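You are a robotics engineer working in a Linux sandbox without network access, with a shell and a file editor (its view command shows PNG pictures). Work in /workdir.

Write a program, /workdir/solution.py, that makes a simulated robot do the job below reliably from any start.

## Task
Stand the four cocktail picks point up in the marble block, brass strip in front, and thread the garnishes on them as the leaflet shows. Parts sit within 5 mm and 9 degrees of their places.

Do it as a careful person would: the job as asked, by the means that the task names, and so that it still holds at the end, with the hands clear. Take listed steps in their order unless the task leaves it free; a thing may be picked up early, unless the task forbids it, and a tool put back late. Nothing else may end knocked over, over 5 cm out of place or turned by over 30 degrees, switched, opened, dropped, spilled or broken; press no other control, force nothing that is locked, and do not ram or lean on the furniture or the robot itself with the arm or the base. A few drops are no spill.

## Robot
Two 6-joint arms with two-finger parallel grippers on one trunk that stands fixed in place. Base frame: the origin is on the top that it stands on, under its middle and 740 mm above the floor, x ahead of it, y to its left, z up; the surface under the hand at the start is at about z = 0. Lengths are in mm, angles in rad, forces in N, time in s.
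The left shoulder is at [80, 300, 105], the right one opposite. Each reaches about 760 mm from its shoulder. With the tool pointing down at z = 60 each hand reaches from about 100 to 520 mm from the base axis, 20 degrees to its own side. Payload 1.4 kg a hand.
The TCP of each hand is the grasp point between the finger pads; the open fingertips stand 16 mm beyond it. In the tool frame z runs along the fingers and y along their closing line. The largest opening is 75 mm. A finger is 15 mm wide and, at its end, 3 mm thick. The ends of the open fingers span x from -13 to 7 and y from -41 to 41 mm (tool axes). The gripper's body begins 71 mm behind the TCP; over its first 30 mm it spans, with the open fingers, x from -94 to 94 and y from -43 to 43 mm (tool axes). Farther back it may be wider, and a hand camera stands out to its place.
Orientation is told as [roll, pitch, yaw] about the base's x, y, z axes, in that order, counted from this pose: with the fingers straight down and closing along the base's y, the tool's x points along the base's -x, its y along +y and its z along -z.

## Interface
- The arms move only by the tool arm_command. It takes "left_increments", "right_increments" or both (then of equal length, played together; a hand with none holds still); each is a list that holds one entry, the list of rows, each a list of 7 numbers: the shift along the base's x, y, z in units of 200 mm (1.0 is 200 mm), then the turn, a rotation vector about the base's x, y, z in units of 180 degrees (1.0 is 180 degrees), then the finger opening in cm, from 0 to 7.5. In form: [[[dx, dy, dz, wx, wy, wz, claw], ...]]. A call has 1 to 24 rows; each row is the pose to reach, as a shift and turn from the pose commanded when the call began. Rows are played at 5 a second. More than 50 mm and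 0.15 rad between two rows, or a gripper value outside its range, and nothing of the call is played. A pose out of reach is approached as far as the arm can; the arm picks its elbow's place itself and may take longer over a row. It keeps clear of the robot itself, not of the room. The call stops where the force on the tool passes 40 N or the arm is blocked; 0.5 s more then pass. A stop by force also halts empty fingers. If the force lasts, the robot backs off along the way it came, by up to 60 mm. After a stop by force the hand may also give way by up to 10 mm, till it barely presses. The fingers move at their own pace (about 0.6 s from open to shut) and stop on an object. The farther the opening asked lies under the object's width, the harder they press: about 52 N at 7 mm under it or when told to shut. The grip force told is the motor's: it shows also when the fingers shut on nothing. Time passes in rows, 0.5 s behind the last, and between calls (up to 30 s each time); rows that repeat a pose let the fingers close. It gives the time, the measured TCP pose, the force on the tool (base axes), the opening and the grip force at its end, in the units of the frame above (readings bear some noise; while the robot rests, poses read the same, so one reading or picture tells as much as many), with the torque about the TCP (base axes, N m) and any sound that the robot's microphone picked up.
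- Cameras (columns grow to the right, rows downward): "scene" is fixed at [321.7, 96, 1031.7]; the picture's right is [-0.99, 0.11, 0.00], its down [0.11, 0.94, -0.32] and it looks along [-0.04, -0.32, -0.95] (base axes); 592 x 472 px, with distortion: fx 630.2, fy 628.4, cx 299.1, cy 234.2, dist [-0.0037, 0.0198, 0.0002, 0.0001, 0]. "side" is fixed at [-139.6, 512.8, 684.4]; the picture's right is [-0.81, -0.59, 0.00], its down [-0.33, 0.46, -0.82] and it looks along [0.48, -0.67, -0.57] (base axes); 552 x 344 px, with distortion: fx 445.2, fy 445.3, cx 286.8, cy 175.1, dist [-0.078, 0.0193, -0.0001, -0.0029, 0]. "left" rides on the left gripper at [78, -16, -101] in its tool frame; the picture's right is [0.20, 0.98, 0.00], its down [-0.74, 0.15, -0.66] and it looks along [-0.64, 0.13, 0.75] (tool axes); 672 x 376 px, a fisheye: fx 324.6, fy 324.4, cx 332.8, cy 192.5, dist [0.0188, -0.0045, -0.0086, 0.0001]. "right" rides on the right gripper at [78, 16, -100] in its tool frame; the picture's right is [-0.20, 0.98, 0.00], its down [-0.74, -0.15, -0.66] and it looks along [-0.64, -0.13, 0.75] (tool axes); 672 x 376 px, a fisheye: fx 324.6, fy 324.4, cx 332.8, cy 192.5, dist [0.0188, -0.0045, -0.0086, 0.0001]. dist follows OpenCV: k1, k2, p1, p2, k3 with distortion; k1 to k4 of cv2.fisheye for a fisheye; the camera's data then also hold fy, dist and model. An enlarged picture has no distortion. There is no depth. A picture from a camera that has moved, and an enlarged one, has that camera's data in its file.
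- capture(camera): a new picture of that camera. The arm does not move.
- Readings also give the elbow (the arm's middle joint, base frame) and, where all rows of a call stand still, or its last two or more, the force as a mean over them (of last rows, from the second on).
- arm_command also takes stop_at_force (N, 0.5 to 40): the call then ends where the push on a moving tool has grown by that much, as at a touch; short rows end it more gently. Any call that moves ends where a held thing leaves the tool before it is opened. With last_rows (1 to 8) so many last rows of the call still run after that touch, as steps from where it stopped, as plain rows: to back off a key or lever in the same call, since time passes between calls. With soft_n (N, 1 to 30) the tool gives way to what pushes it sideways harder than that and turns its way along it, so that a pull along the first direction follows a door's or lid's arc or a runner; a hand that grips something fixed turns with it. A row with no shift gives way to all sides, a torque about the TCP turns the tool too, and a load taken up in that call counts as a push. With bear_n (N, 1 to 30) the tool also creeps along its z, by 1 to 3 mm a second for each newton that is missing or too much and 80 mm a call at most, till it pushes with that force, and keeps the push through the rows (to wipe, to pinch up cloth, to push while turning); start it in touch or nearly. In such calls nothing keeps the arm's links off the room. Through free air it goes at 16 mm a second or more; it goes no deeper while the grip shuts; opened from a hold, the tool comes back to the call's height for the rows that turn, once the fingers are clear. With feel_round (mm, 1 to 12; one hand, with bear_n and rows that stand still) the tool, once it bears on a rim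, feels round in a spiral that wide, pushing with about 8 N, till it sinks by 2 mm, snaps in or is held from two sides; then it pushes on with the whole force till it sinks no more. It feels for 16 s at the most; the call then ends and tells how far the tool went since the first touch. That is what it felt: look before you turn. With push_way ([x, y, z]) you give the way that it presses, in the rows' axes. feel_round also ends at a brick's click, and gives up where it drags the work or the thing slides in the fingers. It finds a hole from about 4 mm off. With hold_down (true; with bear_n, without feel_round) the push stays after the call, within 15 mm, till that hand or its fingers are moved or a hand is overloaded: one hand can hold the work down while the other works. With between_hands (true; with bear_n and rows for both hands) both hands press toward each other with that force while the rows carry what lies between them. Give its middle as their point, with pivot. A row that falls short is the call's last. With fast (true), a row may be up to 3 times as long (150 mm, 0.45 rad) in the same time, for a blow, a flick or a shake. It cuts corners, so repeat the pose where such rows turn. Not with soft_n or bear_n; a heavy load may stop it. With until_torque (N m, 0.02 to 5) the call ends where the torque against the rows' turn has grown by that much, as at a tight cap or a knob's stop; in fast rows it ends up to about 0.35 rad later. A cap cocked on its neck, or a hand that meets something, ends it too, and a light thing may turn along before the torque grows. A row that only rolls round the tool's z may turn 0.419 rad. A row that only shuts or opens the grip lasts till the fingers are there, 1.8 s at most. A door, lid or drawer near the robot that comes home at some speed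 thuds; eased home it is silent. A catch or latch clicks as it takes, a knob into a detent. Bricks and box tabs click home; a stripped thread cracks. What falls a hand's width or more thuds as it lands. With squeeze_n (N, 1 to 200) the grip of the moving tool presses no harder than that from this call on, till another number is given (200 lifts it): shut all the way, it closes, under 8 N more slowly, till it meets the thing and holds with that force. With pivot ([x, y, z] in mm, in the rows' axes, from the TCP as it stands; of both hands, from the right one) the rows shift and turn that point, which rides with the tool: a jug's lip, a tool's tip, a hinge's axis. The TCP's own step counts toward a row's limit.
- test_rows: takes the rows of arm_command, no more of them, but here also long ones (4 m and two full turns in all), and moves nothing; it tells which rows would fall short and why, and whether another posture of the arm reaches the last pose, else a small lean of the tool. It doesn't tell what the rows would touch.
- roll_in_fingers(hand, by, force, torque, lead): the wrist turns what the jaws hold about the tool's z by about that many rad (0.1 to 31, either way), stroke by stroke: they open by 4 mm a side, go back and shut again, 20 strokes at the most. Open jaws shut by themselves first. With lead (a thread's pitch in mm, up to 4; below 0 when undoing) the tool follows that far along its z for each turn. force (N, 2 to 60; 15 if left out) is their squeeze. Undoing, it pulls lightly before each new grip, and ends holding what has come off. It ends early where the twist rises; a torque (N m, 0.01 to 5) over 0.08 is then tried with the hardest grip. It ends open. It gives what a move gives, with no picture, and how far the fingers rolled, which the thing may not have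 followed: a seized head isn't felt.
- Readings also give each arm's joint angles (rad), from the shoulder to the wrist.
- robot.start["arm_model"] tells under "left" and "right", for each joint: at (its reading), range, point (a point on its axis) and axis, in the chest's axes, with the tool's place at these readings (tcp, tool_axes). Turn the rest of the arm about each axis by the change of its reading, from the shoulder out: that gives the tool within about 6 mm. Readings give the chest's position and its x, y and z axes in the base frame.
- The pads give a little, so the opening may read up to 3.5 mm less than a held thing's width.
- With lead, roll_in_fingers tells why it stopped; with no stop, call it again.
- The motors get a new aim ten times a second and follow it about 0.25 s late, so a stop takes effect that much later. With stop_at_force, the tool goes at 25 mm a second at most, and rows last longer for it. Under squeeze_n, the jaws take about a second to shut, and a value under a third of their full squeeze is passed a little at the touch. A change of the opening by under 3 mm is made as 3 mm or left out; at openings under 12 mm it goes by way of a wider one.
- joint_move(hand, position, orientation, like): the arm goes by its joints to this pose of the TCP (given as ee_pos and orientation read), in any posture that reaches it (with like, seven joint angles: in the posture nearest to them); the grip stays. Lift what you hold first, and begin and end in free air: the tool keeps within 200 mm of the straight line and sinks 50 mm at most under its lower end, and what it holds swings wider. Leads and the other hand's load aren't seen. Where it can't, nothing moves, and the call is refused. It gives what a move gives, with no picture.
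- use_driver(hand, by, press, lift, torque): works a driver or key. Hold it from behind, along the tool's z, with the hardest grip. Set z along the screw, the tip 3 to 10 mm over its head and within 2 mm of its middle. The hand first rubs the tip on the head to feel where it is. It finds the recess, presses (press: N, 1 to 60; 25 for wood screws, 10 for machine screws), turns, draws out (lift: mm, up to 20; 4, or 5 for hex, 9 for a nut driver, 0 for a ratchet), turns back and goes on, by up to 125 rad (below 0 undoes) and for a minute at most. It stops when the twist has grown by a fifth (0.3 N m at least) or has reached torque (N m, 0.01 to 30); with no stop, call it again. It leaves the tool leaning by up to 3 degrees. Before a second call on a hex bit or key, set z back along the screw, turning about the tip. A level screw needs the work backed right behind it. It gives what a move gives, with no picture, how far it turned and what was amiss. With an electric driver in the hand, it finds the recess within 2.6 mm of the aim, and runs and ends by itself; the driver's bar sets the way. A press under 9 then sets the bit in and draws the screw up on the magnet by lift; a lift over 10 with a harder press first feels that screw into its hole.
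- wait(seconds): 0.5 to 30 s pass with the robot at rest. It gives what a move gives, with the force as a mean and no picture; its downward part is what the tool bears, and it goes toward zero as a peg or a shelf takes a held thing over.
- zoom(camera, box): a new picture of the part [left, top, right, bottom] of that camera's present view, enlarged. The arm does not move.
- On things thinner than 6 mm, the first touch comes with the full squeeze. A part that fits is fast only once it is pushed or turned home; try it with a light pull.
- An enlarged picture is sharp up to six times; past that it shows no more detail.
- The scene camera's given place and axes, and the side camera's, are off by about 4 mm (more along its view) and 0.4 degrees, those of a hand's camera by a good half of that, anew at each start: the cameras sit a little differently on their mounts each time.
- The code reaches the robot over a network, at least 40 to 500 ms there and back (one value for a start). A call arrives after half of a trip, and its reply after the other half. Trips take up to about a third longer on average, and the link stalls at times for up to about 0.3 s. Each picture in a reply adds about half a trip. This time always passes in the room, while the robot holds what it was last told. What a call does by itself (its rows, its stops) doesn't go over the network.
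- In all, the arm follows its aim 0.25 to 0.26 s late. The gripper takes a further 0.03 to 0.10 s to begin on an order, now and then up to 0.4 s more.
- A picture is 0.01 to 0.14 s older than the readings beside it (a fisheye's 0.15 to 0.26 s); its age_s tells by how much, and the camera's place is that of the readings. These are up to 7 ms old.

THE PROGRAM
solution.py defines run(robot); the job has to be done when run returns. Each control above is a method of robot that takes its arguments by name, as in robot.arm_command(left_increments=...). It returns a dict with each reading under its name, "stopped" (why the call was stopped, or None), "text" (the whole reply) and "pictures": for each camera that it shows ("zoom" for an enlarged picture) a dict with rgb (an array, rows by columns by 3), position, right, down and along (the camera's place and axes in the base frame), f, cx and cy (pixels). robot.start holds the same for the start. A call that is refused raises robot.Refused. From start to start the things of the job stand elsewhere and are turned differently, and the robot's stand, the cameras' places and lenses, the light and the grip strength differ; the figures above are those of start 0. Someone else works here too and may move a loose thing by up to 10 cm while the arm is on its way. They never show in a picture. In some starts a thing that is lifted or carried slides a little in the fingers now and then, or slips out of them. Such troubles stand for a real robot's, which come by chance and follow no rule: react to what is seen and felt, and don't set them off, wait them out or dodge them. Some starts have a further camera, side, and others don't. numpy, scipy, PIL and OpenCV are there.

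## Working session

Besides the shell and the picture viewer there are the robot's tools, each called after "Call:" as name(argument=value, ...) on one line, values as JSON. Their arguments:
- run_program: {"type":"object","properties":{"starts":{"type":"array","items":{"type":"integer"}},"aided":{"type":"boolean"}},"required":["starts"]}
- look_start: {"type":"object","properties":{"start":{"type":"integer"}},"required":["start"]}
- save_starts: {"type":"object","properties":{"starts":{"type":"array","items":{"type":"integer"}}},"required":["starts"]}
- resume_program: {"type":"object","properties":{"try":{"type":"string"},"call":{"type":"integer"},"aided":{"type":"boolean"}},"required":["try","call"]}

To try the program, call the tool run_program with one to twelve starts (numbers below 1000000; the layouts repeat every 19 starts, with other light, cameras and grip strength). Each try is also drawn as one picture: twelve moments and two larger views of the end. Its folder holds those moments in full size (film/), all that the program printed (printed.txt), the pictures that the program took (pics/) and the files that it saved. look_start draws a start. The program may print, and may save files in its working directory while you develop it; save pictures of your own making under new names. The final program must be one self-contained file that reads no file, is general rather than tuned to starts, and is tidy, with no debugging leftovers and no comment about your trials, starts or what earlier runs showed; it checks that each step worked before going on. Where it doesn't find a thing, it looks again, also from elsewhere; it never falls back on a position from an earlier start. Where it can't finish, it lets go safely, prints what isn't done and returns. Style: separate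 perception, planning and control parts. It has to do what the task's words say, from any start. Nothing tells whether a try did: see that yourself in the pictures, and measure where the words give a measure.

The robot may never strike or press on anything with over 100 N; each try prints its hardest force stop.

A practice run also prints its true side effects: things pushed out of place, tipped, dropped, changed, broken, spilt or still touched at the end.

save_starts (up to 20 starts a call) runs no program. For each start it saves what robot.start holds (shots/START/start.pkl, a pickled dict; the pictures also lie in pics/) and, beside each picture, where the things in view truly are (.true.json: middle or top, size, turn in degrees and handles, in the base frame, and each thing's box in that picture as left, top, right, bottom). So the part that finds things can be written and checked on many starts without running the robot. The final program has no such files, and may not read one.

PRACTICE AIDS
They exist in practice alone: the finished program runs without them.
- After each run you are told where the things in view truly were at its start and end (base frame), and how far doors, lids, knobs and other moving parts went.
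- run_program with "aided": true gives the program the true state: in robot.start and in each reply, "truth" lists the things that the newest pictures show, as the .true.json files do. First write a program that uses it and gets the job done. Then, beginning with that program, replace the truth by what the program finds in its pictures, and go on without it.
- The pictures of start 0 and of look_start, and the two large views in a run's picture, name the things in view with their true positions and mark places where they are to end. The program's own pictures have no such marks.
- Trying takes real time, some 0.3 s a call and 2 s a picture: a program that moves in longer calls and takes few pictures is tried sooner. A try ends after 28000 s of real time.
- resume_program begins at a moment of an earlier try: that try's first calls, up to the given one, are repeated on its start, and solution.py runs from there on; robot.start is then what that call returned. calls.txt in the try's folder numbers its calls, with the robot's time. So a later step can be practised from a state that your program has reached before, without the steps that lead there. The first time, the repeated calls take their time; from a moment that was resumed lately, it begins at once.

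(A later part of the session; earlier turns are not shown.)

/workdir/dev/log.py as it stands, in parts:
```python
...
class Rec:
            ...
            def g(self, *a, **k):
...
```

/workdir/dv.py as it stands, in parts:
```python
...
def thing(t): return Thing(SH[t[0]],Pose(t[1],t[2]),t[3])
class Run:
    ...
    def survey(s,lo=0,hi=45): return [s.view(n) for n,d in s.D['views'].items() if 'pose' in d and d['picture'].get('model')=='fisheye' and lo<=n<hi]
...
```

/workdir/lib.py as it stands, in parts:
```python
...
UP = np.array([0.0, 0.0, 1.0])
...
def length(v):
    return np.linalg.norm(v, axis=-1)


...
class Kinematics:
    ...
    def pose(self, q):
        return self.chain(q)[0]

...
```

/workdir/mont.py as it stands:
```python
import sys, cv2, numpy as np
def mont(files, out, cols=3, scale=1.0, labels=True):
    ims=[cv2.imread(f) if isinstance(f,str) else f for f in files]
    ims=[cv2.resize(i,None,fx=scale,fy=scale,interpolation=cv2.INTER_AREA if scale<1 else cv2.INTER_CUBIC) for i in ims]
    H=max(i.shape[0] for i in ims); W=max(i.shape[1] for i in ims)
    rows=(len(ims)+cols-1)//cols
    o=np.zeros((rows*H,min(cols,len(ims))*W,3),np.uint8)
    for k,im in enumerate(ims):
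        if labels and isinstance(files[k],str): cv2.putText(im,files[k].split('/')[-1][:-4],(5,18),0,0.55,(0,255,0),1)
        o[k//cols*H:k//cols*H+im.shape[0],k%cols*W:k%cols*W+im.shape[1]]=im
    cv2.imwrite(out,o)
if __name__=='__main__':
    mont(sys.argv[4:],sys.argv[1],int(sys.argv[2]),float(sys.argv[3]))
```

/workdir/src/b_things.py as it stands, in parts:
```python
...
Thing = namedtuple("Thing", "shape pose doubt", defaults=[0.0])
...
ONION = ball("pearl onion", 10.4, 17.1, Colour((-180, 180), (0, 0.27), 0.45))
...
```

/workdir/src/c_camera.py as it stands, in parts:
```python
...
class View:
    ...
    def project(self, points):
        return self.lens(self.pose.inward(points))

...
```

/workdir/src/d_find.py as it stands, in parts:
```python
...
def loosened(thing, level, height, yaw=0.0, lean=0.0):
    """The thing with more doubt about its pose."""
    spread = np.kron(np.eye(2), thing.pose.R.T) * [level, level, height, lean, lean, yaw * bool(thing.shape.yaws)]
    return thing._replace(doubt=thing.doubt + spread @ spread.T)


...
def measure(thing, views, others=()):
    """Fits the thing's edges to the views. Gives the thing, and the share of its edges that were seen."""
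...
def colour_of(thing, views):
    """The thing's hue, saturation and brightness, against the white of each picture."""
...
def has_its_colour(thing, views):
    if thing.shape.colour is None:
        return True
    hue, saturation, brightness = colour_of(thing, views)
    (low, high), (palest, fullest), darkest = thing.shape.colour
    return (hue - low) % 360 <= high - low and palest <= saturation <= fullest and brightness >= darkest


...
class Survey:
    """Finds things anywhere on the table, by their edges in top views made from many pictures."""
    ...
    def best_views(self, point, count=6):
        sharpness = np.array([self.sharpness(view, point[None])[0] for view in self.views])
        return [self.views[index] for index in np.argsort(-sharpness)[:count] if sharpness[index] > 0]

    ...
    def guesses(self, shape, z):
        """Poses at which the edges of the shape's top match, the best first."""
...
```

```bash
cd /workdir && cat src/e_eye.py src/f_plan.py
```

```text
class Eye:
    """The right hand's camera."""

    def __init__(self, robot, arm):
        self.robot, self.arm, self.calibration = robot, arm, arm.calibration
        self.lens = View(robot.start["pictures"]["right"])

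    def look(self, points=None):
        """A picture from where the hand stands, enlarged on the points if any are given."""
        if points is None:
            picture = self.robot.capture(camera="right")["pictures"]["right"]
        else:
            picture = self.robot.zoom(camera="right", box=self._box(points))["pictures"]["zoom"]
        view = View(picture)
        view.motors, view.play, view.opening = self.arm.motors, self.arm.play, self.arm.opening
        self.locate(view)
        return view

    def locate(self, view):
        """Sets the view's pose by the present calibration."""
        view.tool = self.calibration.kinematics.pose(self.calibration.joints(view.motors, view.play))
        view.pose, view.screens = view.tool @ self.calibration.mount, hand_things(view.tool, view.opening)

    def _box(self, points):
        self.lens.pose = self.arm.tool @ self.calibration.mount
        pixels = self.lens.project(points).clip(0, self.lens.size)
        half = np.clip(np.ptp(pixels, axis=0).max() / 2 + 20, 56, self.lens.size.min() // 2 - 1)
        middle = np.clip((pixels.min(0) + pixels.max(0)) / 2, half, self.lens.size - half)
        return [int(round(edge)) for edge in (*(middle - half), *(middle + half))]


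# ======================================================================================
# Planning
# ======================================================================================

CLEAR_HEIGHT = 145.0  # whatever the hand carries passes over the picks' points at this height
LIFT = 28.0  # a thing is lifted straight up by this much
AMPLE_ROOM, LINK_RADIUS, BODY_RADIUS = 15.0, 50.0, 41.0
NEAREST_WRIST, LEAST_SLACK = 70.0, 0.04
SURVEY_STATIONS = [  # the arm's bearing, reach and height, the hand's heading from that bearing, and its tilt
    (0, 330, 165, 0, 15), (8, 330, 175, -45, 5), (12, 250, 240, -45, 0), (15, 240, 165, -90, -10),
    (5, 170, 190, -15, 0), (22, 210, 240, 80, -10), (15, 300, 165, 85, 10), (25, 330, 165, 40, 20),
    (25, 250, 280, -10, 0), (25, 300, 165, -90, 20), (30, 190, 165, -85, 10), (35, 160, 165, -10, 0),
    (45, 240, 200, 40, -10), (62, 260, 215, -25, 0), (60, 190, 165, -65, 0), (54, 300, 240, -80, 0),
    (40, 340, 165, -35, 20), (20, 330, 165, 0, 32)]

Choice = namedtuple("Choice", "merit plan")
Surroundings = namedtuple("Surroundings", "points right_limit")


def upright_holds(shape):
    """Poses of a standing thing in the tilted tool's frame: a pick held by its shaft, a garnish low down."""
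    heights = (COLLAR_TOP + 6, COLLAR_TOP + 28) if shape is PICK else (min(shape.height / 5, 4),)
    for (rank, height), tilt in product(enumerate(heights), range(20, 44, 3)):
        axes = tool_axes(0.0, tilt * DEG)
        yield Choice(-rank - abs(tilt - 28) / 5, Pose([-1.5, 0, height] - axes @ FINGER_CORNER, axes).inverse())


def grip_width(shape):
    return 2 * SHAFT_RADIUS if shape is PICK else shape.width


def free_opening(shape):
    return max(grip_width(shape) + 14, 22)


def hand_distance(tool, opening, points, most):
    """How near the hand and its camera come to the points, if that is less than the most."""
    points = points[length(points - tool.outward([0, 0, -70])) < 160 + most]
    for part in (*hand_things(tool, opening), Thing(HAND_CAMERA, tool)):
        near = part.pose.inward(points)
        near = near[part.shape.bounds.distance(near) < most]
        most = min(solid.distance(near).min(initial=most) for solid in part.shape.solids)
    return most


class Planner:
    """Chooses tool poses that the arm reaches and that keep it clear of everything else."""

    def __init__(self, calibration):
        self.calibration, self.kinematics = calibration, calibration.kinematics
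        self.base = self.kinematics.pivots[0]

    def slack(self, postures):
        """How far the postures are from a joint's limit; none is left where the wrist is nearly over the base."""
        wrist_reach = length((self.kinematics.chain(postures)[1][..., 3, :] - self.base)[..., :2])
        return self.kinematics.slack(self.calibration.motors(postures)) * (wrist_reach > NEAREST_WRIST)

    def raised(self, pose, z):
        """The pose at another height, leaning or also moved away from the base if the wrist needs that."""
        outward = unit((pose.p - self.base) * [1, 1, 0])
        axes = turn(np.arange(0, 40, 2)[:, None] * DEG * np.cross(outward, UP)) @ pose.R
        for shift in range(0, 140, 15):
            place = np.array([*pose.p[:2], z]) + shift * outward
            good = self.slack(self.kinematics.solve(Pose(place, axes))) > LEAST_SLACK
            if good.any():
                return Pose(place, axes[good.argmax()])
        raise Setback("no pose in reach above the place")

    def survey_poses(self, lowest):
        """Poses above everything from which the hand camera sees the work area from all sides."""
        return [self.raised(Pose(self.base + reach * turn(bearing * DEG * UP)[:, 0],
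                                 tool_axes((bearing + heading) * DEG, tilt * DEG)), max(height, lowest))
                for bearing, reach, height, heading, tilt in SURVEY_STATIONS]

    def surroundings(self, thing, others):
        """Points on all that stands round the thing, and the y beyond which there may be a wall."""
        marks = self.calibration.landmarks[self.calibration.landmarks[:, 2] > 45]
        crowded = (length(marks[:, None] - marks) < 25).sum(1) > 4
        skins = [other.pose.outward(other.shape.skin) for other in others if length((other.pose.p - thing.pose.p)[:2]) > 10]
        rightmost = np.vstack([thing.pose.outward(thing.shape.skin), *skins])[:, 1].min()
        return Surroundings(np.vstack([marks[crowded], *skins]), min(self.base[1] - 105, rightmost - 45))

    def room(self, posture, opening, surroundings):
        """The least room that the arm has, in this posture, to its surroundings and to the robot's own body."""
        tool, pivots, _ = self.kinematics.chain(posture)
        hand = corners(*hand_things(tool, opening), Thing(HAND_CAMERA, tool))
        room = min(AMPLE_ROOM, min(hand[:, 1].min(), pivots[2:, 1].min() - LINK_RADIUS) - surroundings.right_limit)
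        room = hand_distance(tool, opening, surroundings.points, room)
        tool, pivots, _ = self.kinematics.chain(self.calibration.motors(posture))
        mast, column, upper_arm = (0 * UP, 450 * UP), (self.base * [1, 1, 0], self.base), pivots[1:3]
        body = np.vstack([np.linspace(*ends, 25) for ends in (mast, column, upper_arm)])
        return hand_distance(tool, opening, body, room + BODY_RADIUS) - BODY_RADIUS

    def best_spin(self, thing, hold, rise, surroundings):
        """Of the poses in which the thing looks the same, the best to have it in this hold, and its merit.

        The hand has room and reach there and up to the rise above.
        """
        spins = np.arange(0, 360, 90 if thing.shape.yaws else 7.5)[:, None] * DEG * UP
        poses = thing.pose @ Pose(0 * spins, turn(spins))
        tools = (poses @ hold.inverse()).shifted([[0 * UP], [rise * UP]])
        postures = self.kinematics.solve(tools)
        slack = self.slack(postures).min(0)
        ease = 10 * np.minimum(slack, 0.15) - np.abs(wrap(tools.yaw - np.arctan2(*(thing.pose.p - self.base)[1::-1])))
        best = Choice(-np.inf, None)
        for index in np.argsort(-ease):
            if slack[index] > LEAST_SLACK and ease[index] > best.merit:
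                room = min(self.room(posture, free_opening(thing.shape), surroundings) for posture in postures[:, index])
                merit = ease[index] + 3 * (1 - AMPLE_ROOM / max(room, 1))
                if room > 2 and merit > best.merit:
                    best = Choice(merit, Pose(poses.p[index], poses.R[index]))
        return best

    def taking(self, thing, goal, rise, others):
        """A hold that serves both here and at the goal, and the thing's pose as spun for it."""
        placed = Thing(thing.shape, goal)
        here, there, best = self.surroundings(thing, others), self.surroundings(placed, others), Choice(-np.inf, None)
        for merit, hold in upright_holds(thing.shape):
            spin = self.best_spin(thing, hold, LIFT, here)
            merit += spin.merit + self.best_spin(placed, hold, rise, there).merit
            if merit > best.merit:
                best = Choice(merit, (hold, spin.plan))
        return best.plan

    def setting(self, held, goal, rise, others):
        """The axes in which the held thing is best set at the goal."""
        placed = Thing(held.shape, goal)
        pose = self.best_spin(placed, held.pose, rise, self.surroundings(placed, others)).plan
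        if pose is None:
            raise Setback(f"no way to set the {held.shape.name} as it is held")
        return pose.R
```

```bash
cd /workdir && cat src/g_arm.py src/h_job.py; cat build.py dev/log.py dv.py
```

```text
# ======================================================================================
# Control
# ======================================================================================

def read_pose(reply):
    return Pose(reply["right_ee_pos"], Rotation.from_euler("xyz", reply["right_orientation"]).as_matrix() @ FINGERS_DOWN)


class Arm:
    """Moves the right arm. Poses are true ones; the calibration turns them into what the motors are told."""

    TRAIL = np.array([5, 10, 8.5, 6.5, 7, 5]) * 1e-3  # how far a moving joint stays behind its aim
    SHOULDER, ELBOW, PITCH, YAW = 1, 2, 3, 4
    ROW_SHIFT, ROW_TURN = 45.0, 0.135

    def __init__(self, robot, calibration):
        self.robot, self.calibration, self.kinematics = robot, calibration, calibration.kinematics
        self.motors, self.play = np.array(robot.start["right_joint angles"])[Kinematics.JOINTS], np.zeros(6)
        self._read(robot.start)
        self.aim, self.claw = self.motors, min(self.opening, 75.0)

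    @property
    def joints(self):
        return self.calibration.joints(self.motors, self.play)

    @property
    def tool(self):
        return self.kinematics.pose(self.joints)

    def _read(self, reply):
        angles = np.array(reply["right_joint angles"])[Kinematics.JOINTS]
        motors = (angles + self.kinematics.solve(read_pose(reply), angles)) / 2
        self.play = np.clip(self.play + (motors - self.motors) / Calibration.PLAY, -1, 1)
        self.motors, self.opening = motors, reply["right_opening"]

    def _play_rows(self, aims, **options):
        """Gives the motors these aims, one a row. Tells whether all were played."""
        aims = np.clip(aims, self.kinematics.low + 0.005, self.kinematics.high - 0.005)
        for first in range(0, len(aims), 24):
            start, poses = self.kinematics.pose(self.aim), self.kinematics.pose(aims[first:first + 24])
            rows = np.c_[(poses.p - start.p) / 200, turn_between(start.R, poses.R) / np.pi,
                         np.full(len(poses.p), self.claw / 10)]
            reply = self.robot.arm_command(right_increments=[rows.tolist()], **options)
            self._read(reply)
            if reply["stopped"] or "out of reach" in reply["text"]:
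                self.aim = self.motors
                return False
            self.aim = aims[first:first + 24][-1]
        return True

    def _follow(self, postures, **options):
        """Goes through the postures, with each moving joint's aim ahead by as much as it trails."""
        offset = self.motors - self.calibration.motors(self.joints)
        aims, lead, last = [self.aim], self.aim - self.motors, self.motors
        for motors in self.calibration.motors(postures) + offset:
            share = np.clip((np.abs(motors - self.motors) - 0.002) / 0.006, 0, 1)
            share = np.minimum(share, np.abs(motors - last) / 0.002)
            lead, last = lead + share * (np.sign(motors - last) * self.TRAIL - lead), motors
            aim = motors + lead
            before, after = self.kinematics.pose(aims[-1]), self.kinematics.pose(aim)
            rows = max(length(after.p - before.p) / self.ROW_SHIFT, length(turn_between(before.R, after.R)) / self.ROW_TURN)
            aims.extend(np.linspace(aims[-1], aim, int(rows) + 2)[1:])
        return self._play_rows(aims[1:] + aims[-1:], **options)

    def _line(self, start, pose, step):
        """The postures on the straight way from the start posture to the pose."""
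        first = self.kinematics.pose(start)
        rotation = turn_between(first.R, pose.R)
        shares = np.linspace(0, 1, int(max(length(pose.p - first.p) / step, length(rotation) / 0.1)) + 2)[1:, None]
        postures = self.kinematics.solve(Pose(first.p + shares * (pose.p - first.p), turn(shares * rotation) @ first.R), start)
        if self.kinematics.slack(self.calibration.motors(postures)).min() < -0.03:
            raise Setback("the way is out of reach")
        return postures

    def _arc(self, start, pose):
        """The postures on a way by the joints to the pose, which nowhere sinks under both ends."""
        end, first = self.kinematics.solve(pose), self.kinematics.pose(start)
        rows = max(length(pose.p - first.p) / 28, length(turn_between(first.R, pose.R)) / 0.09)
        shares = (1 - np.cos(np.linspace(0, np.pi, int(rows) + 2)[1:, None])) / 2
        postures = start + shares * (end - start)
        for _ in range(3):
            tools, pivots, axes = self.kinematics.chain(postures)
            rise = np.cross(axes[:, 1], tools.p - pivots[:, 1])[:, 2]
            postures[:, 1] += (min(first.p[2], pose.p[2]) - tools.p[:, 2]).clip(0) / rise
        return postures

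    def travel(self, above, below=None):
        """Swings over to a pose, and goes straight down from there if a second one is given."""
        postures = self._arc(self.joints, above)
        if below is not None:
            postures = np.vstack([postures, self._line(postures[-1], below, 20)])
        if not self._follow(postures):
            raise Setback("the arm was stopped on its way")

    def glide(self, pose, step=12.0, **options):
        """Goes straight to the pose. Tells whether nothing stopped it."""
        return self._follow(self._line(self.joints, pose, step), **options)

    def _levers(self, point):
        """Where a point that rides on the tool is, and how each joint moves it."""
        tool, pivots, axes = self.kinematics.chain(self.joints)
        return tool.outward(point), np.cross(axes, tool.outward(point) - pivots)

    def settle(self, point, place, tolerance, by_dipping=False):
        """Brings a point that rides on the tool to the place, or to where a dip takes it there.

        The wrist does most of this, as its joints slip in the finest steps.
        """
        joints = [self.SHOULDER if by_dipping else self.ELBOW, self.PITCH, self.YAW]
        for _ in range(10):
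            here, levers = self._levers(point)
            way = np.zeros(6)
            way[joints] = np.linalg.solve(levers[joints] @ levers[joints].T + 200 * np.eye(3), levers[joints] @ (place - here))
            way[self.SHOULDER] = 0
            if length(way @ levers) < tolerance:
                return True
            way[length(way[:, None] * levers) < tolerance / 2] = 0
            push = np.maximum((self.aim - self.motors) * np.sign(way), 0.6 * self.TRAIL) + np.abs(way).clip(0.0015, 0.04)
            self._play_rows([np.where(way != 0, self.motors + np.sign(way) * push, self._relaxed())] * 2)
        return False

    def _relaxed(self):
        """An aim under which no joint slips any further."""
        return self.motors + 0.6 * (self.aim - self.motors)

    def dip(self, point, z):
        """Lowers a point that rides on the tool by the shoulder alone, so that it keeps to its arc."""
        here, levers = self._levers(point)
        start, end = self._relaxed(), self._relaxed()
        way = (z - here[2]) / levers[self.SHOULDER, 2]
        end[self.SHOULDER] = self.motors[self.SHOULDER] + way + np.sign(way) * self.TRAIL[self.SHOULDER]
        self._play_rows([*np.linspace(start, end, 7)[1:], end], stop_at_force=25)

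    def holds(self, width):
        """Whether the fingers are shut on something about this wide."""
        return self.claw == 0 and max(0.85 * width - 2, 1.0) < self.opening < width + 2

    def fingers(self, opening, **options):
        self.claw = opening
        self._play_rows([self.aim] * 5, **options)


# ======================================================================================
# The job
# ======================================================================================

class Job:
    """Sets the parts one by one, and looks anew at everything after any setback."""

    ATTEMPTS = 5  # for each part
    PICK_SQUEEZE, FOOD_SQUEEZE = 30, 4  # N

    def __init__(self, robot):
        mount = read_pose(robot.start).inverse() @ camera_pose(robot.start["pictures"]["right"])
        self.calibration = Calibration(Kinematics(robot.start), mount)
        self.arm = Arm(robot, self.calibration)
        self.eye, self.planner, self.scene = Eye(robot, self.arm), Planner(self.calibration), Scene()
        self.held = None  # the thing in the fingers, in the tool's frame
        self.calibrated = False

    def run(self):
        failures, must_look = 0, True
        while self.scene.missing() and failures < self.ATTEMPTS:
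            try:
                if must_look:
                    self.survey()
                    must_look = False
                    continue
                seat, shape = self.scene.missing()[0]
                if self.held is None:
                    self.fetch(seat, shape)
                self.put(seat, shape)
                failures = 0
            except Setback:
                failures, must_look = failures + 1, True
                if self.held is not None and not self.arm.holds(grip_width(self.held.shape)):
                    self.held = None

    # ---- getting about

    def clear_height(self):
        """The TCP's height at which the hand and its load pass over everything."""
        hang = 0.0 if self.held is None else length(self.held.pose.p)
        return CLEAR_HEIGHT + max(hang, 20.0)

    def rise(self):
        if self.arm.tool.p[2] < self.clear_height() - 8:
            self.arm.glide(self.planner.raised(self.arm.tool, self.clear_height()), 15)

    def go_over(self, pose):
        self.rise()
        self.arm.travel(self.planner.raised(pose, max(self.clear_height(), pose.p[2])), pose)

    def survey(self):
        self.rise()
        if self.held is None:
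            self.arm.claw = 14
        views = []
        for pose in self.planner.survey_poses(self.clear_height()):
            self.arm.travel(pose)
            views.append(self.eye.look())
        if not self.calibrated:
            for view in views:
                self.calibration.add(view, view.motors, view.play)
            self.calibrated = self.calibration.adjust() > 500
        for view in views:
            self.eye.locate(view)
        self.scene.take_in(Survey(views))

    # ---- looking closely

    def remeasure(self, thing, level, height, others):
        points = corners(thing)
        if thing.shape is PICK:
            points[:, 2] = points[:, 2].clip(20, 90)
        found, support = measure(loosened(thing, level, height, 0.03, 0.005), [self.eye.look(points)], others)
        if support < SEEN:
            raise Setback(f"the {thing.shape.name} is not where it was")
        return found

    def check_hand(self, others, view=None):
        """Measures the held thing; gives it as it is in the room."""
        view = view or self.eye.look(self.arm.tool.outward(corners(self.held)))
        expected = loosened(self.held._replace(pose=view.tool @ self.held.pose), 0.15, 0.15, 0.01, 0.005)
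        thing, support = measure(expected, [view], others)
        moved, moved_support = measure(slid(expected, 3.0, 0.12), [view], others)
        if moved_support > support + 0.05:
            thing, support = moved, moved_support
        if support < SEEN:
            raise Setback(f"the {thing.shape.name} is not in the fingers as it was")
        self.held = thing._replace(pose=view.tool.inverse() @ thing.pose)
        return thing

    def check_seat(self, seat, doubt):
        """Measures the held thing and what it is to go on or in, both in one picture."""
        scene, stack = self.scene, self.scene.stacks[seat]
        foot = self.arm.tool.outward(self.held.pose.p)
        view = self.eye.look(np.array([foot + (30 if stack else 50) * UP, scene.mouth(seat) - (50 if stack else 10) * UP]))
        held = self.check_hand([scene.block], view)
        if stack:
            target, support = measure(loosened(stack[0], doubt / 2, doubt / 2, 0, doubt / 70), [view], [held, scene.block, *stack[1:]])
        else:
            target, support = measure(loosened(scene.block, doubt, doubt / 2, 0.002, 0.001), [view], [held])
        if support < SEEN:
            raise Setback(f"the {target.shape.name} is not where it was")
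        if stack:
            stack[0] = target
        else:
            scene.block = target

    # ---- taking a part

    def fetch(self, seat, shape):
        """Takes the farthest loose thing of this shape that there is a grip for."""
        scene = self.scene
        for thing in sorted(scene.loose, key=lambda thing: -length(thing.pose.p - self.planner.base)):
            if thing.shape is shape:
                plan = self.planner.taking(thing, scene.goal(seat), self.stroke(seat), scene.things(without=thing))
                if plan is not None:
                    scene.loose = [other for other in scene.loose if other is not thing]
                    return self.take(Thing(shape, plan[1]), plan[0])
        raise Setback(f"no {shape.name} is seen that can be gripped")

    def take(self, thing, hold):
        arm, shape, others = self.arm, thing.shape, self.scene.things()
        self.rise()
        arm.claw = free_opening(shape)
        grip = thing.pose @ hold.inverse()
        self.go_over(self.planner.raised(grip, grip.p[2] + 45))
        thing = self.remeasure(thing, 2.0, 1.2, others)
        arm.glide((thing.pose @ hold.inverse()).shifted(4 * UP))
        thing = self.remeasure(thing, 0.5, 0.4, others)
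        arm.settle(FINGER_CORNER, (thing.pose @ hold.inverse()).outward(FINGER_CORNER), 1.0)
        arm.fingers(0, squeeze_n=self.PICK_SQUEEZE if shape is PICK else self.FOOD_SQUEEZE)
        if not arm.holds(grip_width(shape)):
            arm.fingers(free_opening(shape))
            raise Setback(f"the fingers did not close on the {shape.name}")
        self.held = as_gripped(thing, arm.tool, arm.opening)
        self.check_hand(others)
        arm.glide(arm.tool.shifted(LIFT * UP))
        self.check_hand(others)

    # ---- setting a part

    def stroke(self, seat):
        """How far a part goes straight down to its place."""
        return (self.scene.mouth(seat) - self.scene.goal(seat).p)[2] + 28

    def carrying(self, axes, place):
        """The tool's pose that has the held thing in these axes with its foot at the place."""
        return Pose(place, axes) @ self.held.pose.inverse()

    def put(self, seat, shape):
        arm, scene = self.arm, self.scene
        axes = self.planner.setting(self.held, scene.goal(seat), self.stroke(seat), scene.things())
        self.go_over(self.carrying(axes, scene.mouth(seat) + 28 * UP))
        self.check_seat(seat, 1.5)
        for _ in range(3):
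            arm.glide(self.carrying(axes, scene.mouth(seat) + 8 * UP))
            arm.settle(self.held.pose.p, scene.mouth(seat), 0.9, by_dipping=True)
            self.check_seat(seat, 0.4)
            arm.settle(self.held.pose.p, scene.mouth(seat), 0.45 if shape is PICK else 0.7, by_dipping=True)
            arm.dip(self.held.pose.p, scene.mouth(seat)[2] - 10)
            self.check_seat(seat, 0.4)
            if arm.tool.outward(self.held.pose.p)[2] < scene.mouth(seat)[2] - 5:
                break
        else:
            raise Setback(f"the {shape.name} did not go in")
        arm.glide(self.carrying(axes, scene.goal(seat).p + 2 * UP), 8, stop_at_force=12)
        self.check_hand([scene.block])
        arm.fingers(free_opening(shape) - 2)
        self.held = None
        scene.stacks[seat].append(self.remeasure(Thing(shape, scene.goal(seat)), 1.5, 1.0, scene.things()))


def run(robot):
    job = Job(robot)
    job.run()
    job.rise()
    for seat, shape in job.scene.missing():
        print(f"Not done: the {shape.name} at seat {seat + 1}")
import glob, sys
src=''.join(open(f).read() for f in sorted(glob.glob('/workdir/src/*.py')))
open('/workdir/lib.py','w').write(src)
if len(sys.argv)>1:
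    out=src.rstrip('\n')+'\n'
    if sys.argv[1]!='final':
        for f in sys.argv[1:]: out+='\n\n'+open(f'/workdir/dev/{f}.py').read()
    open('/workdir/solution.py','w').write(out)
import pickle, time, traceback
np.set_printoptions(precision=1, suppress=True, linewidth=200)
LOG = []; VIEWS = {}; NOTE = []; JOB = []; CALLS = [0]
def note(*a): NOTE.append(f'{CALLS[0]} ' + ' '.join(str(x) for x in a))
class Rec:
    def __init__(s, robot):
        s.r = robot; s.start = robot.start; s.Refused = robot.Refused; s.truth = None
        LOG.append(('start', {}, {k: v for k, v in robot.start.items()}))
    def __getattr__(s, n):
        def f(**k):
            r = getattr(s.r, n)(**k); CALLS[0] += 1
            LOG.append((n, k, {a: b for a, b in r.items() if a != 'pictures'}))
            if r.get('pictures'): s.truth = r.get('truth')
            if r.get('stopped'): note('STOPPED', r['stopped'])
            extra = [l for l in r['text'].split('\n') if not l.startswith(('clock', 'left', 'right_', 'chest', 'right joints allow', 'truth'))]
            if extra and n == 'arm_command': note('TEXT', ' / '.join(extra)[:300])
            return r
        return f
def plain(t): return (t.shape.name, t.pose.p, t.pose.R, t.doubt)
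def _wrap():
    global measure
    init = View.__init__
    def vinit(self, picture, pose=None):
        init(self, picture, pose); self.n = CALLS[0]
        VIEWS[self.n] = dict(picture=dict(picture, rgb=cv2.imencode('.png', picture['rgb'][:, :, ::-1])[1]), truth=JOB[0].truth)
    View.__init__ = vinit
    loc = Eye.locate
    def locate(self, view):
        loc(self, view); VIEWS[view.n].update(motors=view.motors, play=view.play, opening=view.opening, tool=(view.tool.p, view.tool.R), pose=(view.pose.p, view.pose.R))
    Eye.locate = locate
    m = measure
    def measure(thing, views, others=(), **k):
        out, su = m(thing, views, others, **k)
        LOG.append(('measure', dict(before=plain(thing), views=[v.n for v in views], others=[plain(o) for o in others], by=traceback.extract_stack()[-2].name), dict(after=plain(out), support=su)))
        if len(views) == 1 or su > 0.3:
            H = turn(views[0].tool.yaw * UP) if views else np.eye(3)
            note('  fit', traceback.extract_stack()[-2].name, thing.shape.name, f'{su:.2f}', out.pose.p, 'd', (out.pose.p - thing.pose.p) @ H, 'lean', (out.pose.axis @ H)[:2] / DEG)
        return out, su
    for name in ('glide', 'settle', 'travel', 'fingers', 'dip'):
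        def mk(name, f):
            def g(self, *a, **k):
                c = CALLS[0]; r = f(self, *a, **k); last = [l for l in LOG if l[0] == 'arm_command'][-1][2]
                if name == 'fingers': note(' fingers', a, k, '->', self.opening, last['right_grasp_force'])
                elif name in ('settle', 'dip'):
                    if name == 'settle': self.dev_place = a[1]
                    note(' ' + name, CALLS[0] - c, r, a[1], 'err', (self.tool.outward(a[0]) - self.dev_place) @ turn(self.tool.yaw * UP), 'F', last['right_force'], 'op', self.opening)
                else:
                    pose = [x for x in a if isinstance(x, Pose)][-1]; H = turn(pose.yaw * UP)
                    pt = JOB[1].held.pose.p if JOB[1].held else FINGER_CORNER
                    note(' ' + name, CALLS[0] - c, r, pose.outward(pt), 'err', (self.tool.outward(pt) - pose.outward(pt)) @ H, 'F', last['right_force'], 'op', self.opening)
                return r
            return g
        setattr(Arm, name, mk(name, getattr(Arm, name)))
    ji = Job.__init__
    def jinit(self, robot): JOB.append(self); ji(self, robot)
    Job.__init__ = jinit
    tk = Job.take
    def take(self, thing, hold):
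        g = thing.pose @ hold.inverse(); note('== TAKE', thing.shape.name, thing.pose.p, 'tilt', round(np.arccos(-g.R[2, 2]) / DEG), 'heading', round(g.yaw / DEG)); return tk(self, thing, hold)
    Job.take = take
    st = Planner.setting
    def setting(self, held, *a):
        r = st(self, held, *a); note('== PUT', held.shape.name, 'heading', round(Pose(0, r @ held.pose.R.T).yaw / DEG)); return r
    Planner.setting = setting
    ti = Scene.take_in
    def take_in(self, survey):
        ti(self, survey); note('== SURVEY', [len(s) for s in self.stacks], [t.shape.name[:3] for t in self.loose])
    Scene.take_in = take_in
    si = Setback.__init__
    def sinit(self, *a): si(self, *a); note('SETBACK', *a)
    Setback.__init__ = sinit
_wrap()
_run = run
def run(robot):
    JOB.append(Rec(robot)); t = time.time(); c = time.process_time()
    try: _run(JOB[0])
    except Exception: note(traceback.format_exc()); print(traceback.format_exc()[-100:])
    finally:
        pickle.dump(dict(log=LOG, views=VIEWS, errors=JOB[1].calibration.errors, landmarks=JOB[1].calibration.landmarks), open('log.pkl', 'wb'))
        open('notes.txt', 'w').write('\n'.join(NOTE) + '\n')
        print('calls', CALLS[0], 'real', round(time.time() - t), 'cpu', round(time.process_time() - c), 'setbacks', [n.replace(' SETBACK','')[:60] for n in NOTE if 'SETBACK' in n or 'STOPPED' in n][:8])
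from lib import *
import pickle,time,sys,json
from mont import mont
np.set_printoptions(precision=2,suppress=True,linewidth=200)
def dec(p): return dict(p,rgb=cv2.imdecode(p['rgb'],1)[:,:,::-1].copy())
def rp(r): return Pose(r['right_ee_pos'],Rotation.from_euler('xyz',r['right_orientation']).as_matrix()@FINGERS_DOWN)
def truth(s): return json.load(open(f'/workdir/shots/{s%19}/pics/000_scene.true.json'))['things']
def draw(view,things,others=(),k=1,flip=True,col=(0,255,0),im=None):
    if im is None: im=cv2.resize(view.rgb[:,:,::-1],None,fx=k,fy=k,interpolation=cv2.INTER_CUBIC)
    for t in things:
        P,_=shown_edges(t.shape,t.pose,view,others)
        for u in view.project(t.pose.outward(P)): cv2.circle(im,tuple(np.round(((u+.5)*k-.5)*16).astype(int)),16,col,-1,cv2.LINE_AA,4)
    return im[::-1,::-1].copy() if flip else im
SH={s.name:s for s in (*GARNISHES,PICK,BLOCK,HOLDER)}
def thing(t): return Thing(SH[t[0]],Pose(t[1],t[2]),t[3])
class Run:
    def __init__(s,name):
        s.name=name; D=pickle.load(open(f'/workdir/runs/{name}/log.pkl','rb')); s.D=D; s.log=D['log']; s.start=s.log[0][2]; s._v={}
        s.fits=[(k,r) for n,k,r in s.log if n=='measure']
        s.K=Kinematics(s.start); s.C=Calibration(s.K,rp(s.start).inverse()@camera_pose(s.start['pictures']['right'])); s.C.errors=D['errors']; s.C.landmarks=D['landmarks']
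    def view(s,n):
        if n not in s._v:
            if len(s._v)>30: s._v.pop(next(iter(s._v)))
            d=s.D['views'][n]; v=View(dec(d['picture']),Pose(*d['pose']) if 'pose' in d else None); v.n=n; v.truth=d['truth']
            if 'tool' in d: v.tool=Pose(*d['tool']); v.opening=d['opening']; v.screens=hand_things(v.tool,v.opening); v.motors=d['motors']; v.play=d['play']
            s._v[n]=v
        return s._v[n]
    def survey(s,lo=0,hi=45): return [s.view(n) for n,d in s.D['views'].items() if 'pose' in d and d['picture'].get('model')=='fisheye' and lo<=n<hi]
def ortho(v,o,ex,ey,nx,ny):
    g=np.asarray(o,float)+np.arange(nx)[None,:,None]*np.asarray(ex,float)+np.arange(ny)[:,None,None]*np.asarray(ey,float)
    return sample(v.rgb[:,:,::-1].copy(),v.project(g)), Survey.sharpness(v,g)
def mosaic(V,*a):
    t=0;w=1e-3
    for v in V: i,k=ortho(v,*a); t=t+i*k[...,None]**2; w=w+k[...,None]**2
    return (t/w).astype(np.uint8)
def old(run):
    L=pickle.load(open(f'/workdir/runs/{run}/log.pkl','rb')); st=L[0][2]; K=Kinematics(st); mount=rp(st).inverse()@camera_pose(st['pictures']['right'])
    S=[]; play=np.zeros(6); qp=None
    for l in L:
        r=l[2]
        if 'right_ee_pos' in r:
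            q0=np.array(r['right_joint angles'])[K.JOINTS]; q=K.solve(rp(r),q0)
            if qp is not None: play=np.clip(play+(q-qp)/Calibration.PLAY,-1,1)
            qp=q
        if 'right' in r['pictures']:
            p=dec(r['pictures']['right']); v=View(p); v.motors=K.solve(camera_pose(p)@mount.inverse(),q); v.play=play; v.opening=75; S.append(v)
    return S
def relocate(V,C):
    for v in V: v.tool=C.kinematics.pose(C.joints(v.motors,v.play)); v.pose=v.tool@C.mount; v.screens=hand_things(v.tool,v.opening)
def moves(r):
    K=r.K; aim=rp(r.start); rd=lambda rep:(np.array(rep['right_joint angles'])[K.JOINTS]+K.solve(rp(rep),np.array(rep['right_joint angles'])[K.JOINTS]))/2
    q=rd(r.start); qa=q; out=[]; n=-1
    for nm,k,rep in r.log:
        n+=nm!='measure'
        if nm!='arm_command': continue
        rows=np.array(k['right_increments'][0]); P=Pose(aim.p+rows[:,:3]*200,turn(rows[:,3:6]*np.pi)@aim.R); q1=rd(rep)
        A=K.solve(P,q1); out.append(dict(n=n,a0=qa,q0=q,A=A,a1=A[-1],q1=q1,F=rep['right_force'])); aim=Pose(P.p[-1],P.R[-1]); q,qa=q1,A[-1]
        if rep['stopped'] or 'out of reach' in rep['text']: aim=rp(rep); qa=q; out.pop()
    return out
```

View /workdir/start0/pics/000_scene.png

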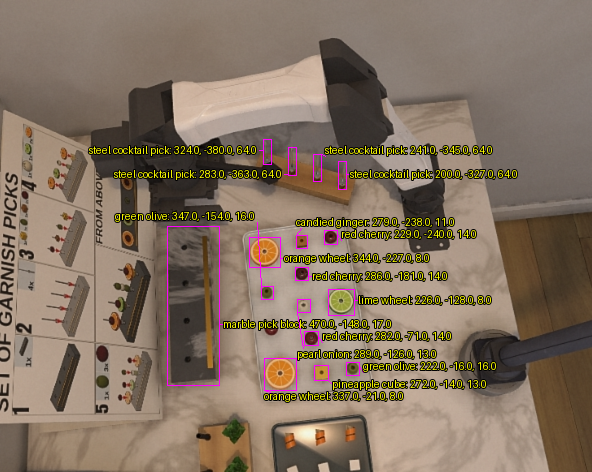

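```bash
cd /workdir && cat fits.py dips.py bias.py t12.py t27.py mont.py; ls runs; ls runs/014*
```

```text
from dv import *
# usage: fits.py cols scale run:view,view ...
ims=[]
for a in sys.argv[3:]:
  name,ns=a.split(':'); r=Run(name)
  for n in map(int,ns.split(',')):
    n=min(r.D['views'],key=lambda k:abs(k-n)); v=r.view(n); im=None; best={}
    for k,o in r.fits:
        if k['views']==[n] and o['support']>best.get(o['after'][0],[-1])[0]+.05: best[o['after'][0]]=(o['support'],k,o)
    for su,k,o in best.values(): im=draw(v,[thing(o['after'])],[thing(x) for x in k['others']],flip=False,im=im)
    if im is None: im=draw(v,[],flip=False)
    if 'tool' in r.D['views'][n]: im=im[::-1,::-1].copy()
    cv2.putText(im,f'{name[4:]} {n} '+' '.join(f'{b[0]:.2f}' for b in best.values()),(5,25),0,0.8,(0,255,0),2); ims.append(im)
mont(ims,'v/a.png',int(sys.argv[1]),float(sys.argv[2]))
import re,sys,glob
import numpy as np
for d in sorted(sum((glob.glob(f'runs/{a}*') for a in sys.argv[1:]),[])):
    L=open(d+'/notes.txt').read().split('\n'); out=[]
    for i,l in enumerate(L):
        if '== PUT' in l: out.append('| '+l.split('PUT ')[1][:3]+l.split()[-1])
        if re.match(r'\d+  dip',l):
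            e=[float(x) for x in re.search(r'err \[([^\]]*)',l)[1].split()]
            out.append('ok' if e[2]<-7 and abs(e[0])<1.5 else f'X{e}')
        if 'squeeze_n' in l and "': 30" not in l: out.append('{'+' '.join(l.split()[-2:])+'}')
    print(d[5:],' '.join(out))
from dv import *
import glob,os
TN={'cherry':'red cherry','olive':'green olive','pick':'steel cocktail pick'}
def near(T,name,p):
    c=[t for t in T or [] if t['name']==TN.get(name,name)]
    if not c: return None
    t=min(c,key=lambda t:length(np.array(t['centre'])-p)); return t if length(np.array(t['centre'])-p)<32 else None
if __name__=='__main__':
  A={}
  for d in sorted(sum((glob.glob(f'runs/{a}*') for a in sys.argv[1:]),[])):
    r=Run(os.path.basename(d)); dips={int(l.split()[0]):l for l in open(d+'/notes.txt') if l.split()[1:2]==['dip']}
    for n,l in dips.items():
        m=max(k for k in r.D['views'] if k<n); F=[(k,o) for k,o in r.fits if k['views']==[m] and k['by']=='check_seat']
        if not F or F[-1][1]['after'][0]!='pick': continue
        k,o=F[-1]; pk=thing(o['after']); h=thing(k['others'][0]); v=r.D['views'][m]; H=turn(Pose(*v['tool']).yaw*UP)
        hc,pc=h.pose.outward(h.shape.height/2*UP),pk.pose.outward(59*UP); th,tp=near(v['truth'],h.shape.name,hc),near(v['truth'],'pick',pc)
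        if th is None or tp is None: continue
        tr=(np.array(th['centre'])-tp['centre'])@H; es=(hc-pc)@H; e=l[l.index('err'):l.index(' F ')]
        A.setdefault(h.shape.name,[]).append((tr-es,f"{d[9:]} {n} true {tr[:2].round(1)} true-est {(tr-es).round(1)} tilt {tp['tilt']} estlean {((pk.pose.axis@H)[:2]*59).round(1)} op {v['opening']} {e}"))
  for k,a in A.items():
    print(k,np.mean([x[0] for x in a],0),np.std([x[0] for x in a],0))
    if os.environ.get('V'):
        for x in a: print('   ',x[1])
from dv import *
for name in sys.argv[1:]:
    r=Run(name); V=r.survey(); sv=Survey(V); T=r.start['truth']; A=[]; print(name)
    for sh,z,n in [(BLOCK,0,1),(HOLDER,0,1)]+[(g,4,sum(r.count(g) for r in RECIPE)) for g in GARNISHES]:
        t=time.time(); f=sv.find(sh,z,n,A); A+=f
        print(' ',sh.name[:8],len(f)==n,round(time.time()-t,1),'s',[round(float(s),2) for _,s in sv.found[:n+1]],end=' ')
        for th in f[:2]:
            tt=min(T,key=lambda t:length(np.array(t['centre'][:2])-th.pose.p[:2]))
            print((th.pose.p-[*tt['centre'][:2],z]).round(1),colour_of(th,sv.best_views(th.pose.p)),end=' ')
        print()
from t26 import *
from bias import near
A=collect('014')
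for name,L in A.items():
    o=[]
    for x in L:
        (v0,t0,_),(v1,t1,_)=x[3],x[4]; H=turn(v1.tool.yaw*UP); c=t0.pose.outward(t0.shape.height/2*UP)
        a,b=near(v0.truth,name,c),near(v1.truth,name,c)
        if a and b: o.append(f"{((np.array(b['centre'])-a['centre'])@H).round(1)[[0,2]]}{b['tilt']} e{((t1.pose.p-t0.pose.p)@H).round(1)[[0,2]]}")
    print(name,' | '.join(o))
import sys, cv2, numpy as np
def mont(files, out, cols=3, scale=1.0, labels=True):
    ims=[cv2.imread(f) if isinstance(f,str) else f for f in files]
    ims=[cv2.resize(i,None,fx=scale,fy=scale,interpolation=cv2.INTER_AREA if scale<1 else cv2.INTER_CUBIC) for i in ims]
    H=max(i.shape[0] for i in ims); W=max(i.shape[1] for i in ims)
    rows=(len(ims)+cols-1)//cols
    o=np.zeros((rows*H,min(cols,len(ims))*W,3),np.uint8)
    for k,im in enumerate(ims):
        if labels and isinstance(files[k],str): cv2.putText(im,files[k].split('/')[-1][:-4],(5,18),0,0.55,(0,255,0),1)
        o[k//cols*H:k//cols*H+im.shape[0],k%cols*W:k%cols*W+im.shape[1]]=im
    cv2.imwrite(out,o)
if __name__=='__main__':
    mont(sys.argv[4:],sys.argv[1],int(sys.argv[2]),float(sys.argv[3]))
002_start13
003_start13
004_start13
005_start0
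005_start13
006_start13
007_start0
007_start14
007_start6
008_start0
008_start13
009_start13
010_start0
010_start13
011_start0
011_start13
012_start7
013_start18
014_start1
014_start13
014_start18
014_start2
014_start3
014_start7
runs/014_start1:
calls.txt
film
film.png
log.pkl
notes.txt
pics
printed.txt
solution.py

runs/014_start13:
calls.txt
film
film.png
log.pkl
notes.txt
pics
printed.txt
solution.py

runs/014_start18:
calls.txt
film
film.png
log.pkl
notes.txt
pics
printed.txt
solution.py

runs/014_start2:
calls.txt
film
film.png
log.pkl
notes.txt
pics
printed.txt
solution.py

runs/014_start3:
calls.txt
film
film.png
log.pkl
notes.txt
pics
printed.txt
solution.py

runs/014_start7:
calls.txt
film
film.png
log.pkl
notes.txt
pics
printed.txt
solution.py
```

```bash
cd /workdir && cat > t28.py <<'EOF'
from dv import *
ims=[]
for s in (1,2,3,7,13,18):
    r=Run(f'014_start{s}'); V=r.survey(); sv=Survey(V); T=r.start['truth']
    blk=[thing(o['after']) for k,o in r.fits if o['after'][0]=='marble block'][0]; hol=[thing(o['after']) for k,o in r.fits if o['after'][0]=='pick holder'][0]
    tb=[t for t in T if 'block' in t['name']][0]; to=[t for t in T if 'onion' in t['name']][0]
    p=np.array(to['centre'],float)+(blk.pose.p-tb['centre'])*[1,1,0]; p[2]=hol.pose.p[2]+4
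    G=[g for g,_ in zip(sv.guesses(ONION,p[2]),range(80))]
    i=np.argmin([length(g.p-p) for g in G]); g=G[i]; th=loosened(Thing(ONION,g),2,2.5); bv=sv.best_views(g.p+17*UP)
    f,su=measure(th,bv)
    print(s,'rank',i,g.p-p,colour_of(th,bv),has_its_colour(th,bv),su,f.pose.p, [(round(o['support'],2),o['after'][1].round(0)) for k,o in r.fits if o['after'][0]=='pearl onion'][:4])
    for v in bv:
        u=v.project(f.pose.p+9*UP); k=6; M=np.array([[k,0,-k*u[0]+120],[0,k,-k*u[1]+120]])
        ims.append(cv2.warpAffine(v.rgb[:,:,::-1].copy(),M,(240,240),flags=cv2.INTER_CUBIC)[::-1,::-1].copy())
mont(ims,'v/a.png',6,1)
EOF
python3 t28.py
```

```text
1 rank 5 [-0.23  0.84  0.  ] [47.49  0.07  0.9 ] True 0.30536015480974976 [211.02 -62.48   4.25] [(np.float64(0.31), array([211., -62.,   4.])), (np.float64(0.24), array([210., -65.,   4.])), (np.float64(0.16), array([218.,  64.,   1.])), (np.float64(0.2), array([ 293., -191.,   -1.]))]
2 rank 7 [ 0.06 -0.9   0.  ] [65.97  0.05  0.79] True 0.27565030962507536 [ 276.74 -114.56    2.87] [(np.float64(0.28), array([ 277., -115.,    3.])), (np.float64(0.27), array([339., 137.,  -0.])), (np.float64(0.26), array([246., 139.,  -1.])), (np.float64(0.26), array([294., 139.,  -2.]))]
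3 rank 6 [-0.35 -0.32  0.  ] [54.94  0.05  0.78] True 0.36950103089034775 [ 263.79 -136.05    1.67] [(np.float64(0.37), array([ 264., -136.,    2.])), (np.float64(0.36), array([326., 128.,  -0.])), (np.float64(0.32), array([233., 130.,   0.])), (np.float64(0.36), array([280., 130.,  -1.]))]
7 rank 5 [-0.64  0.21  0.  ] [69.89  0.05  0.92] True 0.29088607794027166 [200.96 -58.38   1.77] [(np.float64(0.29), array([201., -58.,   2.])), (np.float64(0.19), array([ 470., -248.,    3.])), (np.float64(0.19), array([ 117., -190.,   -2.])), (np.float64(0.19), array([ 272., -193.,   -4.]))]
13 rank 5 [-0.73  0.64  0.  ] [82.08  0.03  0.94] True 0.3376318823895538 [213.22 -73.1    3.54] [(np.float64(0.34), array([213., -73.,   4.])), (np.float64(0.23), array([ 276., -212.,   -2.])), (np.float64(0.18), array([234., 114.,   4.])), (np.float64(0.22), array([290., 105.,   7.]))]
18 rank 5 [-0.05  4.77  0.  ] [97.39  0.04  0.83] True 0.4037832502296403 [ 244.05 -131.8     9.13] [(np.float64(0.4), array([ 244., -132.,    9.])), (np.float64(0.33), array([325., 122.,   7.])), (np.float64(0.3), array([233., 127.,   6.])), (np.float64(0.33), array([280., 125.,   6.]))]
```

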